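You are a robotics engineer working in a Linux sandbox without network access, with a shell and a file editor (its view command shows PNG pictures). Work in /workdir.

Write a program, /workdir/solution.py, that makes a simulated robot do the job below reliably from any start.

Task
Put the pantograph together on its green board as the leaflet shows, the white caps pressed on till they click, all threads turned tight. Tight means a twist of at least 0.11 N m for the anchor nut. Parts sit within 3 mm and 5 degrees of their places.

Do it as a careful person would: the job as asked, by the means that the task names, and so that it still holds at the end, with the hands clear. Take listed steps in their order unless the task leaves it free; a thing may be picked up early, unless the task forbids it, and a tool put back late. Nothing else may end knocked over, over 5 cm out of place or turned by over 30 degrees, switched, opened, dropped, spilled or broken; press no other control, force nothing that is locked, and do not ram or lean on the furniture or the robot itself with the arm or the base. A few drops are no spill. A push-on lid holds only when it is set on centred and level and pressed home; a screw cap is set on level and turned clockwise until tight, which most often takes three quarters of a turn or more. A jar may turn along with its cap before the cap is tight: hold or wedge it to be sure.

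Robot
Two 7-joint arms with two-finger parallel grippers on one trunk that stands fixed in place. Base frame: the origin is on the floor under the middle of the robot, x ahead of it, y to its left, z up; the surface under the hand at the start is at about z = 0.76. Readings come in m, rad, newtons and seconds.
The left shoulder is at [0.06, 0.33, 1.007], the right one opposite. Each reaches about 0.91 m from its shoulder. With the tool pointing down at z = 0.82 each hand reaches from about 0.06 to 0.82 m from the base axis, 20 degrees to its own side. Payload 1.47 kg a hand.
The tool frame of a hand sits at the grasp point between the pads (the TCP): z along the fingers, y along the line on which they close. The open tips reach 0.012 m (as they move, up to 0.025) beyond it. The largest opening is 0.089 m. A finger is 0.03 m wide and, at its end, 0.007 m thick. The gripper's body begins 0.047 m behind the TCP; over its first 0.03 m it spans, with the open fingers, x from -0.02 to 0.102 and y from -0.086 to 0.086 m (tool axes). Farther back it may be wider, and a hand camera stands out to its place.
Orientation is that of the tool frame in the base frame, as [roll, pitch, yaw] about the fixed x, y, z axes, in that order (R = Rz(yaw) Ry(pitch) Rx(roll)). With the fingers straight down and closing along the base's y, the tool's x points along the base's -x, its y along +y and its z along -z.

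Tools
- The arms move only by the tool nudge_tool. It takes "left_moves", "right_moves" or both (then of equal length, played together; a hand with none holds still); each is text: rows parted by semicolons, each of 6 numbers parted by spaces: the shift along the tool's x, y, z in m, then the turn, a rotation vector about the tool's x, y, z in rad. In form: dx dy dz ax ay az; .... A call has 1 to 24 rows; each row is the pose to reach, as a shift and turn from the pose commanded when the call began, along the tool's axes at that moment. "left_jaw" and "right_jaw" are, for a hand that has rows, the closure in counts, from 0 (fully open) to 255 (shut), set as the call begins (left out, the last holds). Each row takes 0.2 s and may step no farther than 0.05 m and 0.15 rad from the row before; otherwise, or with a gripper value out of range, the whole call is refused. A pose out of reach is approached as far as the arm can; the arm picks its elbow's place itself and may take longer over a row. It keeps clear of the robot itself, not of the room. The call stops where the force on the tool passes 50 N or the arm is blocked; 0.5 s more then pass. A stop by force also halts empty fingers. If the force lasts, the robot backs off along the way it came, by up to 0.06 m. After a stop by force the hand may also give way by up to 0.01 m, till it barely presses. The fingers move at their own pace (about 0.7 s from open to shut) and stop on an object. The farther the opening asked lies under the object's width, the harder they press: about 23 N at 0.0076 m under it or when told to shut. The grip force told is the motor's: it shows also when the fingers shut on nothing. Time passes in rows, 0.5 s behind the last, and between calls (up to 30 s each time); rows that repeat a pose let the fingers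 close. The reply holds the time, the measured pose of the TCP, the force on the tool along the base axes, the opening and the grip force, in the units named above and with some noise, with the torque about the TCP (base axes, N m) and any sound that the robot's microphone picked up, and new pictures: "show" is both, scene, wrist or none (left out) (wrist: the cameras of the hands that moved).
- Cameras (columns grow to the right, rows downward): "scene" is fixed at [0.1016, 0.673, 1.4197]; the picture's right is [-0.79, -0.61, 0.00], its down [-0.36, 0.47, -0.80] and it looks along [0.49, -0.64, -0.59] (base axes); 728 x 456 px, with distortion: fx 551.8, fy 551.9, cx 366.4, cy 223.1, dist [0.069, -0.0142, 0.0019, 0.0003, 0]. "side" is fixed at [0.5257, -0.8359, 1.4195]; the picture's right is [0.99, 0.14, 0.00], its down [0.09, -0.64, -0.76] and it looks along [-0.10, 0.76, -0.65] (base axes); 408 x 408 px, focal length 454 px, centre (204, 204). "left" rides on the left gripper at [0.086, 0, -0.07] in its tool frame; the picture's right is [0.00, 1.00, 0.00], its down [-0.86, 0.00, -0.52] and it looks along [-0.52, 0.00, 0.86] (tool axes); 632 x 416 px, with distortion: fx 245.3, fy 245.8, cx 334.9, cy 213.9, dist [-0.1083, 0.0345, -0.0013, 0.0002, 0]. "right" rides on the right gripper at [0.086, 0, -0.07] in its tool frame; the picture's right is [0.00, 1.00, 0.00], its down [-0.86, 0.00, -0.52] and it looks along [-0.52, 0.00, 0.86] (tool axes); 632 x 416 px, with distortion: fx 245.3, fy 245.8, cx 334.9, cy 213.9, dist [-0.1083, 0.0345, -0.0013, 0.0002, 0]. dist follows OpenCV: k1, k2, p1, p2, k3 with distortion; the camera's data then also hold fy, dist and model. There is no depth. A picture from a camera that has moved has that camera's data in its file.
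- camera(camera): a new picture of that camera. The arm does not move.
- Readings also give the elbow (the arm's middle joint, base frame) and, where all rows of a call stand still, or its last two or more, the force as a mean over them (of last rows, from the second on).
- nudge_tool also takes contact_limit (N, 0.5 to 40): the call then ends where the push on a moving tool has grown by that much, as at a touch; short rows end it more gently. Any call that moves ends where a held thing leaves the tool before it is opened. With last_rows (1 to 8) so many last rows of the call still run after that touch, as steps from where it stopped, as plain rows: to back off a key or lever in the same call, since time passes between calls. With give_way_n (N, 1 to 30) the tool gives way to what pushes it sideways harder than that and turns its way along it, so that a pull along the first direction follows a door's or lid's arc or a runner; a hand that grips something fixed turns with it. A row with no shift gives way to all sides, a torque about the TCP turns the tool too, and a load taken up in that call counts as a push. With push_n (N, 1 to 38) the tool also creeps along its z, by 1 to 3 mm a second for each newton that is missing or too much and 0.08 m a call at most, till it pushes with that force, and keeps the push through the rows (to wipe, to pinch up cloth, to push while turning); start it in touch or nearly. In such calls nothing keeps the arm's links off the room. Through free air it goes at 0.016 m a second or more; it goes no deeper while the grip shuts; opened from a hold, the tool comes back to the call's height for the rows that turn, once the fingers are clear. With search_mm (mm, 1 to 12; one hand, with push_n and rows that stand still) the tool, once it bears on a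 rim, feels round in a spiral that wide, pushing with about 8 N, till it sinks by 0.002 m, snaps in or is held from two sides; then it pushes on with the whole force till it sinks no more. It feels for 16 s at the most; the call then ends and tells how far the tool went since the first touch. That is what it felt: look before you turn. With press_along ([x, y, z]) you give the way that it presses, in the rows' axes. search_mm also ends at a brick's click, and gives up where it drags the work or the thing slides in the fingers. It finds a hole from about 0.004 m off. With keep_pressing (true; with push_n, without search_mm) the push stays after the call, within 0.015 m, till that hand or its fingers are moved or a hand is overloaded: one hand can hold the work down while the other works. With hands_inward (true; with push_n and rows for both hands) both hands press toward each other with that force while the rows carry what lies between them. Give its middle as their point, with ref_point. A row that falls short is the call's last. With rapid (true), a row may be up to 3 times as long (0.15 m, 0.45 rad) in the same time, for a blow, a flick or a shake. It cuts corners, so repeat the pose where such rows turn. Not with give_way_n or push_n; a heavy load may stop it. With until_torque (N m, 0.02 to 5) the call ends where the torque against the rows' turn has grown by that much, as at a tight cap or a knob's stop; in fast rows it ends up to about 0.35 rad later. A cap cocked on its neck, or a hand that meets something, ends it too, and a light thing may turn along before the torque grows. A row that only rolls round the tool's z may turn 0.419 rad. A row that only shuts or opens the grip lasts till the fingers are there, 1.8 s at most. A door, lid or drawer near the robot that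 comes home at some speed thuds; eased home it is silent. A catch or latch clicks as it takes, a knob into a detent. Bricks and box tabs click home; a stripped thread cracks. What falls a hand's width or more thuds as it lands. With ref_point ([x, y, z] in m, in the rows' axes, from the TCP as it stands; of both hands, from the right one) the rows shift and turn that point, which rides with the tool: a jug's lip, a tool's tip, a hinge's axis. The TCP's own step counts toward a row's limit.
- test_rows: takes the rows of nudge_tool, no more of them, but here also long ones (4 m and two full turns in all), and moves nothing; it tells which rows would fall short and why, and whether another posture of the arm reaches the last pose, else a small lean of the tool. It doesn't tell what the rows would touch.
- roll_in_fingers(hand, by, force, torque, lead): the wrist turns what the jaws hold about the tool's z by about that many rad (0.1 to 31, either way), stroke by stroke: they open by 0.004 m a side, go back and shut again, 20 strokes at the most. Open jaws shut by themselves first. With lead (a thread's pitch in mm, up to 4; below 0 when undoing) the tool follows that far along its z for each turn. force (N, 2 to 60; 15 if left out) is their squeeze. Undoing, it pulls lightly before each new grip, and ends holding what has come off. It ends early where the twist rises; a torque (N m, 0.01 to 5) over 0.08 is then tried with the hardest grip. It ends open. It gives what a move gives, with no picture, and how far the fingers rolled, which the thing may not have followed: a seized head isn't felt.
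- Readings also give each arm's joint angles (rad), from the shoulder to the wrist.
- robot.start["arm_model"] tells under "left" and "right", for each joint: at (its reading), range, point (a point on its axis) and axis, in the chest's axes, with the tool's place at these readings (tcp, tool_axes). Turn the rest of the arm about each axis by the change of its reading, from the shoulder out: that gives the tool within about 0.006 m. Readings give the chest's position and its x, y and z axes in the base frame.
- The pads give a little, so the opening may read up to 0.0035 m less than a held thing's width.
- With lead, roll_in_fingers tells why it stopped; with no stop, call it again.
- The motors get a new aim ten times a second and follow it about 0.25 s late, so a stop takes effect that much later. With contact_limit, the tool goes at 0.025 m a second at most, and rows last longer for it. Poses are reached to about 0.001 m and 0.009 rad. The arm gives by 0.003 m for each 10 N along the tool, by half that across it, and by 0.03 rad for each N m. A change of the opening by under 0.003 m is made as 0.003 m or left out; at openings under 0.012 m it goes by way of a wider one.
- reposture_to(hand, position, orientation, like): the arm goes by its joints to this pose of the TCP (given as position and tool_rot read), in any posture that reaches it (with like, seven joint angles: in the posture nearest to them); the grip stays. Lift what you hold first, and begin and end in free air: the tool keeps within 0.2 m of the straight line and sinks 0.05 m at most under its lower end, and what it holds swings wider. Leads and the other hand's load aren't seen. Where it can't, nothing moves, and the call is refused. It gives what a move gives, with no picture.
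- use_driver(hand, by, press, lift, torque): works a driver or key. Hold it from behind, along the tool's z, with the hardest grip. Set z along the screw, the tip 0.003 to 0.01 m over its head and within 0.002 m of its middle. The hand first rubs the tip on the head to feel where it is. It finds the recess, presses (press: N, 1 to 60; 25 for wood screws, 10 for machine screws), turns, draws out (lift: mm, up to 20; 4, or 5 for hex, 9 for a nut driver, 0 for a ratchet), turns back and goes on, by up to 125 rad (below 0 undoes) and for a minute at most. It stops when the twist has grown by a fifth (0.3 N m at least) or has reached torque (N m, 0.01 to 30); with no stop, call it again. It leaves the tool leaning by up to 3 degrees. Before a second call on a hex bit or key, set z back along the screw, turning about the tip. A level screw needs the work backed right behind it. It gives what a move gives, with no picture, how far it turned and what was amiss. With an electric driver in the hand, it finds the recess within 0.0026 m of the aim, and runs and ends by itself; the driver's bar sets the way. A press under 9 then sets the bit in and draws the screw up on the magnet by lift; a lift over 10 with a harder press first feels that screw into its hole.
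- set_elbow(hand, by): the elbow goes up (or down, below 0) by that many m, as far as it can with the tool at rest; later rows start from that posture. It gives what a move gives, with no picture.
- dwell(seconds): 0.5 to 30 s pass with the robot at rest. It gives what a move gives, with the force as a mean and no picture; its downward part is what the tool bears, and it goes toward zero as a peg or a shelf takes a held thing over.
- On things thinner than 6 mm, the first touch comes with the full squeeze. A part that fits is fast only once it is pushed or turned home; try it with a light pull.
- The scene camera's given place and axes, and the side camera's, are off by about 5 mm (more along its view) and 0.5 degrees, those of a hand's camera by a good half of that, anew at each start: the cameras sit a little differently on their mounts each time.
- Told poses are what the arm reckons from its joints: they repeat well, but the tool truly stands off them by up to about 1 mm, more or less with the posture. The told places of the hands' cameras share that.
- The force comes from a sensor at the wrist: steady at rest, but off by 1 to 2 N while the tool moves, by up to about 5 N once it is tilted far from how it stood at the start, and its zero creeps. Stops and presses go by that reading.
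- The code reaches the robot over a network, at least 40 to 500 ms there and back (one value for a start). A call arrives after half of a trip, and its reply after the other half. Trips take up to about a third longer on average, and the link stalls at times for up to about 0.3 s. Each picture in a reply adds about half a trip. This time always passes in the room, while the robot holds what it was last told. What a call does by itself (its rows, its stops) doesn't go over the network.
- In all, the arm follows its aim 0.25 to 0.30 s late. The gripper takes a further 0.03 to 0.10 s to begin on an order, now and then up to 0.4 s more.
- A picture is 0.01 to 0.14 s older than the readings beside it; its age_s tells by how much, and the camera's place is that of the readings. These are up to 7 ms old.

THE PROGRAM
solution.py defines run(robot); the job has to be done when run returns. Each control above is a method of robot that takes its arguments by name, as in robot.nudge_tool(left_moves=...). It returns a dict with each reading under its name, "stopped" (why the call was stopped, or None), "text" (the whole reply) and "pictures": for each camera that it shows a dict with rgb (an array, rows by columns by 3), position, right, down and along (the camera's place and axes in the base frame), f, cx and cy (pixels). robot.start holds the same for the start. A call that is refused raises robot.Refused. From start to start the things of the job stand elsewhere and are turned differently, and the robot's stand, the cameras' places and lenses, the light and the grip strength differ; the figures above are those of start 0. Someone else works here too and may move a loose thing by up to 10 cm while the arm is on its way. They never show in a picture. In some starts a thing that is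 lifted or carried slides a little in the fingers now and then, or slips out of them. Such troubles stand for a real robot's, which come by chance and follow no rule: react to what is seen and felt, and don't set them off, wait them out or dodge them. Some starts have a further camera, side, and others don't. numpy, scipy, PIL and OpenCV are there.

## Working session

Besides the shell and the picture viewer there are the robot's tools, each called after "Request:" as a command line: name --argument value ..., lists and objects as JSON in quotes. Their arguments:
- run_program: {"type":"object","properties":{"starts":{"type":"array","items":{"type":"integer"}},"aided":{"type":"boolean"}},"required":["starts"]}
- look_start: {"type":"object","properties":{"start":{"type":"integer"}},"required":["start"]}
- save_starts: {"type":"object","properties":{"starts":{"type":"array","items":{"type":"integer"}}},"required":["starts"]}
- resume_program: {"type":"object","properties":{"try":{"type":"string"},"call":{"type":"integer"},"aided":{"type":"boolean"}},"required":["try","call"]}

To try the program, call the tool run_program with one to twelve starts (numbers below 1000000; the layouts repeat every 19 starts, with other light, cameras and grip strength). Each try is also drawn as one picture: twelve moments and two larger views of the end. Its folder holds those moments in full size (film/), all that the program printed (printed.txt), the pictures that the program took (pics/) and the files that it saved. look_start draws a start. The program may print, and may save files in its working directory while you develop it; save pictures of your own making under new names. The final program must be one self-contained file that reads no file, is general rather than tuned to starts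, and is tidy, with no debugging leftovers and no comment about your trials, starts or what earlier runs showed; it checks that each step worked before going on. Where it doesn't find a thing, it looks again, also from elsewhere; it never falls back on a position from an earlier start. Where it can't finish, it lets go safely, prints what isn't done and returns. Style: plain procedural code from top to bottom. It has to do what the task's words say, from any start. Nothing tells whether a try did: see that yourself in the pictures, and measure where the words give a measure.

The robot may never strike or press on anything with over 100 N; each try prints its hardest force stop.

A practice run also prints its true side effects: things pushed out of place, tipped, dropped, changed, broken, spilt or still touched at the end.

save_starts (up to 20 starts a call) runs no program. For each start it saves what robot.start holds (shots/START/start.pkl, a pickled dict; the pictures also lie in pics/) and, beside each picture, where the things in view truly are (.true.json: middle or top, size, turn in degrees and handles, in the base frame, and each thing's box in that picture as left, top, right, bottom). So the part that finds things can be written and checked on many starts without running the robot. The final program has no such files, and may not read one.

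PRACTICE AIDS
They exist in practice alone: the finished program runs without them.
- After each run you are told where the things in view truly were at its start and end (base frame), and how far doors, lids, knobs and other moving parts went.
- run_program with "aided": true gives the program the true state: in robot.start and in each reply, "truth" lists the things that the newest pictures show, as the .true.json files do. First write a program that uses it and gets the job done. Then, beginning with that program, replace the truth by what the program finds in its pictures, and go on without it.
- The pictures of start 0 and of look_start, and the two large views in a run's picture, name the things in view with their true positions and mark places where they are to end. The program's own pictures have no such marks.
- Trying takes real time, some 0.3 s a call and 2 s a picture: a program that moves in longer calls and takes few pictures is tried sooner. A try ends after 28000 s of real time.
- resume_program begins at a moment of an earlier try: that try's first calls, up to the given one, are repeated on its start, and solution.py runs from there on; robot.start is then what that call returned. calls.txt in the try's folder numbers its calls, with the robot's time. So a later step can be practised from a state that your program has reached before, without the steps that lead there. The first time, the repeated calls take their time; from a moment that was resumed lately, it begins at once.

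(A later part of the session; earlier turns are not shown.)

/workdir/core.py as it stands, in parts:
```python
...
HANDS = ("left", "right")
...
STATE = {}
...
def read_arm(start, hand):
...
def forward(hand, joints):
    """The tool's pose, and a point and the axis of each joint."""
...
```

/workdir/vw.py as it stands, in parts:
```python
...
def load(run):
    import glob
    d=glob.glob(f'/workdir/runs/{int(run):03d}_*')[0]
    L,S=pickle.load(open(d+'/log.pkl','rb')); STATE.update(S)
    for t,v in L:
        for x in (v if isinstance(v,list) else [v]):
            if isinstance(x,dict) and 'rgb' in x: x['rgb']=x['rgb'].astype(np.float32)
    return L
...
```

```bash
cd /workdir/src && cat 55_find.py 65_survey.py; cat ../hold2.py
```

```text
# ---------------------------------------------------------------- finding the parts

def disc(radius):
    """A round kernel; the radius is in cells."""
    size = np.arange(-int(radius), int(radius) + 1)
    return (np.hypot(size[:, None], size) <= radius).astype(np.float32)


def upright(axis):
    """The frame whose z is this axis."""
    return turn(swing(UP, axis))


def tilt_of(pose):
    return np.arccos(np.clip(pose[1][2, 2], -1, 1))


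def depth_below(kind, axes):
    """How far the lowest point of a small part with this axis lies under its middle."""
    rise = axes[..., 2]
    return np.max([radius * np.sqrt(np.maximum(1 - rise ** 2, 0)) - end * rise
                   for low, high, radius in SHAPES[kind] for end in (low, high)], 0)


def body_colour(kind):
    """Black and white both glint and shade, so outlines go by their common grey."""
    return "grey" if COLOUR_OF[kind] in ("black", "white") else COLOUR_OF[kind]


def spot_blobs(views, colour, middle, half):
    """Middles of round patches of a colour on the table that the views agree on, the clearest first."""
    cell = 1.5 * MM
    inner = disc(6.5 * MM / cell)
    rim = disc(21 * MM / cell) - np.pad(disc(15.5 * MM / cell), 4)
    grids = np.array([plane_grid(middle, half, TABLE_Z + z * MM, cell) for z in (7, 12, 17, 22)])
    votes = colour_votes(views, colour, grids)
    filled, around = (np.array([cv2.filter2D(layer, -1, kernel / kernel.sum()) for layer in votes])
                      for kernel in (inner, rim))
    ground = sum(colour_votes(views, name, grids[0]) for name in ("mat", "board", "yellow", "lattice"))
    scores = (filled - 0.7 * around) * (filled > 0.55) * (cv2.filter2D(ground, -1, rim / rim.sum()) > 0.4)
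    tops = (scores >= ndimage.maximum_filter(scores, (7, 13, 13))) & (scores > (0.42 if colour == "yellow" else 0.55))
    blobs = []
    for point in grids[tops][np.argsort(-scores[tops])]:
        if all(length((point - other)[:2]) > 14 * MM for other in blobs):
            blobs.append(point)
    return blobs


def edge_maps(view):
    """For eight directions, how strong an edge that runs that way is near each pixel, from 0 to 1."""
    if "edges" not in view:
        gx, gy = (cv2.Sobel(view["rgb"], -1, k, 1 - k, scale=0.125) for k in (1, 0))
        xx, xy, yy = dot(gx, gx), dot(gx, gy), dot(gy, gy)
        size = np.sqrt(xx + yy)
        across = [(xx * s * s - 2 * xy * s * c + yy * c * c) / (size ** 2 + 1e-3) for c, s, _ in flat(np.arange(8) * np.pi / 8)]
        view["edges"] = np.array([cv2.GaussianBlur(share ** 2 * size / (size + 5), (0, 0), 0.8) for share in across], np.float32)
    return view["edges"]


def inner_points(kind):
    """Points inside a small part with the colour that each shows and its weight."""
    low, high, radius = SHAPES[kind][0]
    rim = flat(np.arange(8) * np.pi / 4) * (radius - 2 * MM)
    pieces = [(np.r_[rim + UP * (low + 2 * MM), rim + UP * (high - 2 * MM)], body_colour(kind), 0.5)]
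    return pieces + [(UP * np.linspace(start + 2 * MM, end - 2 * MM, 4)[:, None], "grey", 0.2)
                     for start, end, thickness in SHAPES[kind] if 2 * MM < thickness < 3 * MM]


@lru_cache
def frames_all_round(count):
    """The upright frame, and so many more with their z spread evenly over all directions."""
    index = np.arange(count) + 0.5
    rise = 1 - 2 * index / max(count, 1)
    axes = flat(index * 2.39996) * np.sqrt(1 - rise ** 2)[:, None] + UP * rise[:, None]
    return np.array([upright(axis) for axis in (UP, *axes)])


def resting_poses(kind, middle, views, count):
    """The likeliest distinct poses of a small part resting on the ground near a middle; the first is upright."""
    frames = frames_all_round(300 * (count > 1))
    axes = frames[:, :, 2]
    origins = middle * [1, 1, 0] + UP * (LEVELS[1] + depth_below(kind, axes))[:, None]
    shifts = np.array([plane_grid([0, 0], 7.5 * MM, z - LEVELS[1], 1.5 * MM) for z in LEVELS]).reshape(-1, 3)
    scores = np.zeros((len(axes), len(shifts)))
    for view in views:
        height, width = view["clear"].shape
        steps = project(view, origins[0] + shifts)[0] - project(view, origins[0])[0]
        steps = steps.round().astype(int) @ [1, width]

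        def gather(maps, points, layers, weights):
            pixels = project(view, points)[0].round().astype(int)
            weights = weights * seen_at(view, view["clear"], points)[1] / weights.sum(1, keepdims=True)
            cells = (layers * height * width + pixels @ [1, width])[..., None] + steps
            return np.einsum("aps,ap->as", maps.take(cells, mode="clip") - 0.35, weights.astype(np.float32))

        points, tangents, _, visible, _ = part_contour(kind, origins, axes, view["place"], 4 * MM)
        run = project(view, points + tangents * MM)[0] - project(view, points)[0]
        scores += gather(edge_maps(view), points, np.round(bearing(run) * 8 / np.pi).astype(int) % 8, visible)
        for points, colour, weight in inner_points(kind):
            points = origins[:, None] + points @ frames.transpose(0, 2, 1)
            scores += weight * gather(colour_map(view, colour), points, 0, np.ones(points.shape[:2]))
    poses = []
    for _ in range(count):
        way = scores.max(1).argmax() if poses else 0
        poses.append((origins[way] + shifts[scores[way].argmax()], frames[way]))
        scores[axes @ axes[way] > 0.97] = -np.inf
    return poses


def likeness(kind, pose, edges, views):
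    """How surely a small part lies in this pose: its edges are in place, its colour fills its
    outline and ends there, and it rests on something."""
    origin, axes = pose
    fill = spill = 0.0
    for view in views:
        points, _, outwards, _, outline = part_contour(kind, origin, axes[:, 2], view["place"], 2 * MM)
        body = outline & (length(cross(points - origin, axes[:, 2])) > 5 * MM)
        points, outwards = points[body], outwards[body]
        inside = np.r_[points - 2.5 * MM * outwards, (points + origin) / 2]
        fill += np.mean(np.multiply(*seen_at(view, colour_map(view, COLOUR_OF[kind]), inside)))
        spill += np.mean(seen_at(view, colour_map(view, body_colour(kind)), points + 3 * MM * outwards)[0])
    gap = np.abs(origin[2] - depth_below(kind, axes[:, 2]) - LEVELS).min()
    return edges + 0.5 * (fill - spill) / (len(views) + 0.5) - min(0.15, 0.03 * max(0, gap / MM - 1.5))


def settle(kind, middle, views, count):
    """The pose of a small part of this kind near this middle that fits the views best, and how well."""
    fits = [fit_pose(kind, pose, views, [3 * MM] * 3 + [0.2] * 3, reaches=(3, 3, 2, 2))
            for pose in resting_poses(kind, middle, views, count)]
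    return max(((pose, likeness(kind, pose, edges, views)) for pose, edges in fits), key=lambda fit: fit[1])


def settle_arm(kind, pose, views):
    """The pose of an arm near this one, flat or on its edge, that fits the views best, and how well."""
    axes = turn(UP * bearing(pose[1][:, 0])) @ turn([0, -np.arcsin(pose[1][2, 0]), 0])
    return max((fit_pose(kind, (pose[0], axes @ turn([roll, 0, 0])), views, [5 * MM] * 3 + [0.1, 0.1, 0.1],
                         reaches=(6, 5, 4, 3, 2, 2)) for roll in (0, np.pi / 2)), key=lambda fit: fit[1])


def covers(kind, pose, points, margin):
    """Whether points lie over or under an arm."""
    return (np.abs((points - pose[0]) @ turn(UP * bearing(pose[1][:, 0]))) < ARM_HALF[kind] + margin)[..., :2].all(-1)


def spot_arms(views, middle, half):
    """The arms that lie loose round this middle, from the colour of their wood."""
    cell = 2.5 * MM
    grids = np.array([plane_grid(middle, half, TABLE_Z + z * MM, cell) for z in (10, 18, 26, 34)])
    votes = colour_votes(views, "wood", grids)
    evidence, arms = votes.max(0), []
    for step in STATE["done"]:
        if STEPS[step][0] in ARM_HALF:
            evidence[covers(STEPS[step][0], seat(step), grids[0], 5 * MM)] = 0.15
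    for kind in ["long"] * still_wanted("long") + ["short"] * still_wanted("short"):
        score, index, yaw = best_rectangle(evidence, cell, ARM_HALF[kind][:2], 6 * MM)
        pose = grids[0][index], turn(UP * yaw)
        layer = votes[:, covers(kind, pose, grids[0], 0)].sum(1).argmax()
        pose, edges = settle_arm(kind, (grids[layer][index] - UP * 2.5 * MM, pose[1]), views)
        note('  arm', kind, pose[0], score, edges)  #D
        if score > 0.25 and edges > 0.45:
            arms.append({"kind": kind, "pose": pose, "score": edges + score})
            evidence[covers(kind, pose, grids[0], 5 * MM)] = 0.15
    return arms


def fine_edges(kind, pose, views):
    """How far the views bear out the details that tell a part's ends apart: bore, boss or point."""
    points, _, offsets, size, trust = join(edges_of(kind, pose, view, 2) for view in views)
    fine = length(cross(points - pose[0], pose[1][:, 2])) < SHAPES[kind][0][2] - MM
    return (trust / (1 + (offsets / size) ** 2) - 0.4)[fine].sum()


def right_way_round(kind, pose, views):
    flipped = pose[0], pose[1] * [1, -1, -1]
    if kind == "ring":
        return pose if pose[1][2, 2] > 0 else flipped
    if kind in ("foot", "tracer"):
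        return pose
    fits = [fit_pose(kind, way, views, [2 * MM] * 3 + [0.1] * 3, reaches=(3, 2, 2))[0] for way in (pose, flipped)]
    note('  ends', kind, [fine_edges(kind, way, views) for way in fits])  #D
    return max(fits, key=lambda way: fine_edges(kind, way, views))


def identify(colour, middle, views, count):
    """The small part of this colour that best explains the views near this middle, of so many poses tried."""
    views = [view for view in views if seen_at(view, view["clear"], middle[None])[1][0]]
    parts = [{"kind": None, "pose": (middle, np.eye(3)), "score": 0.0}]
    for kind in SHAPES:
        if body_colour(kind) == colour and len(views) > 1:
            pose, score = settle(kind, middle, views, count)
            parts.append({"kind": kind, "pose": pose, "score": score})
    return max(parts, key=lambda part: part["score"])


# ---------------------------------------------------------------- looking round

def begin(robot):
    start = robot.start
    STATE.clear()
    STATE.update(robot=robot, reply=start, working="left", held=None, done=[], loose=[], shunned=[], phantoms=[],
                 clicks=0, aim={}, tare={}, arm={}, mount={}, tint={})
    for hand in HANDS:
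        STATE["arm"][hand] = read_arm(start, hand)
        STATE["mount"][hand] = np.zeros(6)
        forget_aim(hand)
        tare(hand)


def find_board():
    """A rough pose of the board from the first pictures, or else from the hands held over the table."""
    views = [make_view(picture, name if name in HANDS else None)
             for name, picture in STATE["reply"]["pictures"].items()]
    try:
        spot_board(views)
    except Setback:
        for hand, side in zip(HANDS, (1, -1)):
            move(hand, np.array([0.45, 0.2 * side, 1.05]), tool_axes(0, 0.5))
            views.append(look(hand))
        spot_board(views)
    STATE["home"] = STATE["board"][0]
    STATE["table"] = np.full((2 * MAP_HALF / CELL).round().astype(int), TABLE_Z, np.float32)


def calibrate(hand):
    """Measure how the camera sits on the hand, from views of the board all round."""
    for _ in range(3):
        origin = STATE["board"][0]
        heading = outward(hand, origin)
        near = origin - flat(heading) * max(0.04, length((origin - shoulder(hand))[:2]) - 0.6)
        views = []
        STATE["mount"][hand] = np.zeros(6)
        for roll, lean, ahead, aside, height in ((-2.2, 0.0, 0, 0.1, 0.15), (-1.5, 0.25, 0, -0.08, 0.11),
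                                                 (-0.7, 0.1, -0.03, 0.1, 0.13), (0.0, 0.45, -0.02, -0.1, 0.09),
                                                 (0.0, 0.15, -0.02, 0, 0.2), (0.7, 0.3, -0.03, 0.08, 0.11),
                                                 (1.5, 0.0, 0, -0.1, 0.1), (2.2, 0.2, 0, 0.08, 0.14)):
            place = near + [0, aside, height] + ahead * flat(heading)
            views.append(look_from(hand, place, tool_axes(heading, lean) @ turn(UP * roll), FULL_OPENING))
        spot_board(views)
        orient_board(views)
        share, _ = fit_board(views, (12, 9, 6, 4, 3, 2, 2), mount=True)
        note('calibrated', hand, share, STATE["mount"][hand] * 1000, STATE["board"][0])  #D
        if share > 0.72:
            return measure_tint(views)
    raise Setback(f"the {hand} camera does not agree with the board")


def sweep(hand, shift):
    """Views from above of this hand's half of the table."""
    side, views = (1 if hand == "left" else -1), []
    for ahead, aside, height, roll in ((-0.08, 0.07, 0.22, 0.0), (0.07, 0.07, 0.22, 0.0), (0.1, 0.23, 0.2, -0.3),
                                       (0.01, 0.2, 0.27, 0.2), (-0.1, 0.23, 0.21, 0.0), (-0.1, 0.38, 0.21, 0.5),
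                                       (0.0, 0.34, 0.26, -0.2), (0.1, 0.37, 0.2, 0.3)):
        eye = STATE["home"] + [ahead, aside * side, height - BOARD_THICK] + shift
        axes = tool_axes(outward(hand, eye) + roll, 0.45)
        place = eye - axes @ CAMERA_AT
        inward = flat(outward(hand, place)) * np.sign(0.45 - length(place - shoulder(hand)))
        for place in place + np.arange(0, 0.15, 0.02)[:, None] * inward:
            if posture(hand, place, axes) is not None:
                views.append(look_from(hand, place, axes, FULL_OPENING))
                break
    return views


def is_taken(point):
    """Whether a post of the board or a part that is already fitted stands here."""
    names = [*POSTS] + [name for step in STATE["done"] for name in STEPS[step][1]]
    return any(length((on_board(point) - SPOTS[name])[:2]) < 13 * MM for name in names)


def merit(part):
    """A part's score, less for each time that a close look found no such part there."""
    return part["score"] - 0.3 * sum(kind == part["kind"] and length(middle - part["pose"][0]) < 8 * MM
                                     for kind, middle in STATE["phantoms"])


def still_wanted(kind):
    return sum(STEPS[step][0] == kind for step in STEPS if step not in STATE["done"])


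def best_of(parts):
    """As many distinct parts of each kind as the job still wants, the surest first."""
    chosen = []
    for part in sorted(parts, key=merit, reverse=True):
        if (part["score"] > 0.72 and sum(other["kind"] == part["kind"] for other in chosen) < still_wanted(part["kind"])
                and all(length(other["pose"][0] - part["pose"][0]) > 12 * MM for other in chosen)):
            chosen.append(part)
    return chosen


def spot_small_parts(views, colour, arms):
    """Most parts stand upright. Only while some are missing are the other patches tried in every pose."""
    blobs = [(middle, views[hand]) for hand, side in zip(HANDS, (1, -1))
             for middle in spot_blobs(views[hand], colour, STATE["home"] + [0, 0.25 * side, 0], [0.24, 0.28])
             if not is_taken(middle)]
    parts = [identify(colour, *blob, 1) for blob in blobs]
    wanted = sum(still_wanted(kind) for kind in SHAPES if body_colour(kind) == colour)
    on_arm = [any(covers(arm["kind"], arm["pose"], middle, 4 * MM) for arm in arms) for middle, _ in blobs]
    for index in sorted(range(len(blobs)), key=lambda index: on_arm[index] - merit(parts[index])):
        if sum(merit(part) > 0.9 for part in best_of(parts)) == wanted:
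            break
        if merit(parts[index]) < 0.9:
            parts.append(identify(colour, *blobs[index], 8))
    note('  blobs', colour, len(blobs), len(parts) - len(blobs), sorted([p["score"] for p in parts if p["kind"]])[::-1][:wanted + 4])  #D
    return parts


def survey():
    """Find the board, the loose parts and all that stands in the way; each time from other places."""
    STATE["surveys"] = STATE.get("surveys", -1) + 1
    shift = (0.025 * flat(2.4 * STATE["surveys"]) - [0.02, 0, 0]) * (STATE["surveys"] > 0)
    order = sorted(HANDS, key=lambda hand: hand != STATE["working"])
    views = {hand: sweep(hand, shift) for hand in order}
    every = views["left"] + views["right"]
    spot_board(every)
    orient_board(every)
    share, _ = fit_board(views[order[1]], (10, 7, 5, 3, 2))
    note('survey board', share, STATE["board"][0])  #D
    if share < 0.45:
        raise Setback("the board is not where the views put it")
    arms = spot_arms(every, STATE["home"], [0.26, 0.52])
    STATE["loose"] = best_of(sum((spot_small_parts(views, colour, arms) for colour in ("grey", "red", "yellow")), arms))
    note('  found', [[part["kind"], part["pose"][0], part["score"], int(np.degrees(tilt_of(part["pose"])))] for part in STATE["loose"]])  #D
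    map_table(every)
    keep('survey', dict(loose=list(STATE["loose"]), table=STATE["table"], board=STATE["board"]))  #D


def close_look(hand, target, roll, nearest):
    """A view of a target from as near as the hand can safely get, or None. The roll tells from which side."""
    wide = relief()[-1]
    points = np.concatenate(hand_points(0.04))
    for distance, lean, dip in product(nearest + np.arange(0, 0.13, 0.02), (0, 0.2, 0.4, 0.6, -0.2), (0.3, 0)):
        axes = tool_axes(outward(hand, target), lean) @ turn(UP * roll)
        dipped = axes @ turn([0, -dip, 0])
        place = target - distance * axes @ CAMERA_AXES[2] - dipped @ CAMERA_AT
        if (lift_needed(np.maximum(wide, OVER_PARTS), place[None], dipped[None], points)[0] < -9 * MM
                and posture(hand, place, dipped) is not None and not is_shunned(hand, place[None], dipped[None])[0]):
            return look_from(hand, place, dipped, 0.04)
    return None


def close_views(target, rolls, nearest, hand=None):
    hand = hand or min(HANDS, key=lambda hand: length(target - shoulder(hand)) - 0.05 * (hand == STATE["working"]))
    if reading(hand, "joint angles")[6] * STATE["arm"][hand]["axes"][0][2] < 0:
        rolls = rolls[::-1]
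    views = [view for roll in rolls if (view := close_look(hand, target, roll, nearest))]
    if len(views) < 2:
        raise Setback("there is no way to look closely at a part")
    return views


def inspect(part):
    """Take a part's pose afresh from close by."""
    kind, middle = part["kind"], part["pose"][0]
    if kind in ARM_HALF:
        views = close_views(middle, (-1.3, 0, 1.3), 0.17)
        pose, score = settle_arm(kind, part["pose"], views)
        sure = score > 0.5
    else:
        views = close_views(middle, (-1.6, 0, 1.6), 0.09)
        found = identify(body_colour(kind), middle, views, 8)
        score, sure = found["score"], found["kind"] == kind and found["score"] > 0.72
        pose = right_way_round(kind, found["pose"], views) if sure else None
    note('inspect', kind, score, sure and pose[0], sure and np.degrees(tilt_of(pose)), [length(v["place"] - middle) for v in views])  #D
    if not sure:
        STATE["phantoms"].append((kind, middle))
        raise Setback(f"a {kind} is not where it was seen")
    if kind in SHAPES and abs(pose[1][2, 2]) > np.cos(0.12):
        pose = fit_pose(kind, (pose[0], upright(UP) * [1, *[np.sign(pose[1][2, 2])] * 2]), views,
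                        [2 * MM] * 3 + [1e-4] * 3)[0]
        bottom = pose[0][2] - depth_below(kind, pose[1][:, 2])
        gap = min(LEVELS - bottom, key=abs)
        note('   level', gap * 1000)  #D
        pose = pose[0] + UP * gap * (abs(gap) < 2 * MM), pose[1]
    part["pose"] = pose


from rl import *
def profile(v,pose,colour='grey'):
    o,z=pose[0],pose[1][:,2]; side=unit(cross(z,o-v['place']))
    zs=np.arange(-27,27.1,1)*MM; ss=np.arange(-4.5,4.6,0.5)*MM
    P=o+zs[:,None,None]*z+ss[None,:,None]*side
    val,ok=seen_at(v,colour_map(v,colour),P); rgb=seen_at(v,v['rgb'],P)[0]
    return val,rgb,ok
if __name__=='__main__':
  ims=[];lab=[]
  for s in (25,6):
    R=Run(27,s)
    for n,l in R.marks('^inspect holder')[:5]:
        R.use(n); V=[R.view(m) for m in range(n-2,n+1)]; t=R.truth(n,'holder')
        pose,sc=settle('holder',np.array(t['centre']),V,8)
        y=np.radians(t['yaw'])
        if pose[1][:,2]@flat(y)<0: pose=(pose[0],pose[1]*[1,-1,-1])
        out=[]
        for v in V:
            val,rgb,ok=profile(v,pose); w=val.sum(1)*0.5; d=(w-w[::-1])[27:]
            out.append(round(d[13:23].mean(),2))
            im=pic({'rgb':rgb.transpose(1,0,2)},0.6); m=np.dstack([val.T*255]*3).astype(np.uint8)
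            ims.append(cv2.resize(np.vstack([im,m]),None,fx=8,fy=4,interpolation=cv2.INTER_NEAREST)); lab.append(f'{s} {v["n"]}')
        print(s,n,t['yaw'],out)
  tile(ims,'v/a.png',3,lab)
```

```bash
cd /workdir && cat rl.py ed.py calls.py; ls; python3 -c "
import pickle,numpy as np
np.set_printoptions(precision=4,suppress=True,linewidth=200)
from core import *
import glob
s=pickle.load(open('shots/0/start.pkl','rb'))
STATE['arm']={h:read_arm(s,h) for h in HANDS}
for h in HANDS:
    t,R,P,A=forward(h,np.zeros(7)); print(h,t,R,sep='\n'); print(np.c_[P,A]); print(STATE['arm'][h]['range'].T)
"
```

```text
from vw import *
import glob,time
NAME={'pivot foot':'foot','tracer foot':'tracer','pivot cap':'cap','anchor nut':'nut','ring weight':'ring','lead holder':'holder','long arm':'long','short arm':'short','setting board':'board'}
class Run:
    def __init__(s,run,start=None):
        s.dir=[d for d in sorted(glob.glob('/workdir/runs/%03d_*'%run)) if start is None or d.endswith('start%d'%start)][0]
        s.LOG,s.RAW,s.ST,s.CALLS=pickle.load(open(s.dir+'/log.pkl','rb')); s.use()
        s.lines=open(s.dir+'/printed.txt').read().split('\n')
    def use(s,n=None):
        STATE.clear(); STATE.update(s.ST)
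        if n:
            r=s.RAW[n-1]; STATE.update(board=r['board'],done=list(r['done']),held=r['held']); STATE['reply']=s.CALLS[r['call']-1][2]
            if 'loose' in r: STATE['loose']=r['loose']
    def view(s,n):
        r=s.RAW[n-1]; p=dict(r['picture']); p['rgb']=cv2.imdecode(p['rgb'],1); v=make_view(p,r['hand'],r['width']); v['truth']=r['truth']; v['n']=n; return v
    def truth(s,n,kind,near=None):
        T=[t for t in s.RAW[n-1]['truth'] or [] if NAME.get(t['name'])==kind]
        if near is not None: T=sorted(T,key=lambda t:length(np.array(t['centre'])-near))
        return T[0] if T else None
    def marks(s,pat):
        import re
        return [(int(re.search(r'#(\d+) c',l).group(1)),l) for l in s.lines if re.search(pat,l) and '#' in l]
def board_overlay(v,scale=2,reach=3):
    im=cv2.resize(pic(v,0.6),None,fx=scale,fy=scale,interpolation=cv2.INTER_CUBIC)
    P,N,off,size,found=find_edges(v,board_contour(v),reach)
    px=project(v,P)[0]
    for p,o,s,f in zip(px,off,size,found):
        cv2.circle(im,tuple(((p+0.5)*scale-0.5).round().astype(int)),1,(255,0,255) if f and abs(o/s)<0.8 else (0,255,255) if f else (0,0,255),-1)
    return np.ascontiguousarray(im[::-1,::-1])
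def sub(f,a,b,n=1):
    s=open('/workdir/src/'+f).read(); assert a in s,(f,a); assert n==0 or s.count(a)==1,('many',f,a); open('/workdir/src/'+f,'w').write(s.replace(a,b))
def between(f,start,end,new):
    s=open('/workdir/src/'+f).read(); i=s.index(start); j=s.index(end,i) if end else len(s); open('/workdir/src/'+f,'w').write(s[:i]+new+s[j:])
import pickle,sys,glob,numpy as np
np.set_printoptions(precision=2,suppress=True,linewidth=220)
d=sorted(glob.glob('/workdir/runs/%03d_*'%int(sys.argv[1])))
d=[x for x in d if len(sys.argv)<5 or x.endswith('start'+sys.argv[4])][0]
LOG,RAW,ST,CALLS=pickle.load(open(d+'/log.pkl','rb'))
a,b=int(sys.argv[2]),int(sys.argv[3])
for i,(n,k,r,aim) in enumerate(CALLS,1):
    if a<=i<=b:
        h=k.get('hand') or ('left' if 'left_moves' in k else 'right')
        rows=len(k.get(h+'_moves','').split(';'))
        o={x:y for x,y in k.items() if 'moves' not in x and x not in('hand','like','position','orientation')}
        print(i,n[:5],h[0],rows,'t%.0f'%r['time_s'],np.round(np.array(r[h+'_position'])*1000,1),np.array(r[h+'_joint angles']),'el',np.array(r[h+'_elbow']),'F',np.round(r[h+'_wrist_force'],1),'w%.1f'%(r[h+'_grip_width']*1000),o or '',r['stopped'] or '')
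ba.py
ba1.py
ba2.py
ba_cam.pkl
ba_tool.pkl
bias.py
build.py
calls.py
col.pkl
core.py
dev.py
dev2.py
ds.py
ed.py
geo.py
held.py
hold.pkl
hold2.py
holdp.pkl
k1.pkl
k2.pkl
kin.py
leaf.py
lib0.py
off.py
old_40_setup.py
out.txt
pics
pr.sh
rl.py
runs
sheet.py
shots
show.py
solution.py
src
start0
t.py
t2.py
t3.py
t4.py
tmp_stop.py
v
vw.py
x.py
x2.py
x3.py
x4.py
left
[-0.0407  0.33    1.8893]
[[-1.     -0.0002  0.0001]
 [ 0.0002 -1.     -0.0001]
 [ 0.0001 -0.0001  1.    ]]
[[ 0.0602  0.3301  1.007   0.      0.     -1.    ]
 [ 0.0602  0.3301  1.007   0.0002  1.      0.    ]
 [ 0.0602  0.3301  1.3     0.     -0.     -1.    ]
 [ 0.1127  0.3301  1.3     0.0001  1.      0.    ]
 [ 0.0353  0.33    1.6425  0.      0.     -1.    ]
 [ 0.0353  0.33    1.6425  0.0002  1.      0.0001]
 [-0.0407  0.3301  1.7395 -0.0001  0.0001 -1.    ]]
[[-3.0543 -2.0246 -3.0543 -0.0524 -3.0543 -1.6581 -3.0543]
 [ 3.0543  2.0595  3.0543  3.1591  3.0543  3.1067  3.0543]]
right
[-0.041  -0.3298  1.8893]
[[-1.     -0.0001 -0.0001]
 [ 0.0001 -1.     -0.    ]
 [-0.0001 -0.      1.    ]]
[[ 0.06   -0.3299  1.007   0.      0.      1.    ]
 [ 0.06   -0.3299  1.007   0.0001  1.      0.    ]
 [ 0.06   -0.3299  1.2999 -0.      0.0001  1.    ]
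 [ 0.1125 -0.3299  1.3     0.0002  1.     -0.    ]
 [ 0.035  -0.3299  1.6425  0.      0.0001  1.    ]
 [ 0.035  -0.3299  1.6425  0.0001  1.      0.    ]
 [-0.041  -0.3299  1.7395 -0.0001 -0.      1.    ]]
[[-3.0543 -2.0246 -3.0543 -0.0524 -3.0543 -1.6581 -3.0543]
 [ 3.0543  2.0595  3.0543  3.1591  3.0543  3.1067  3.0543]]
```

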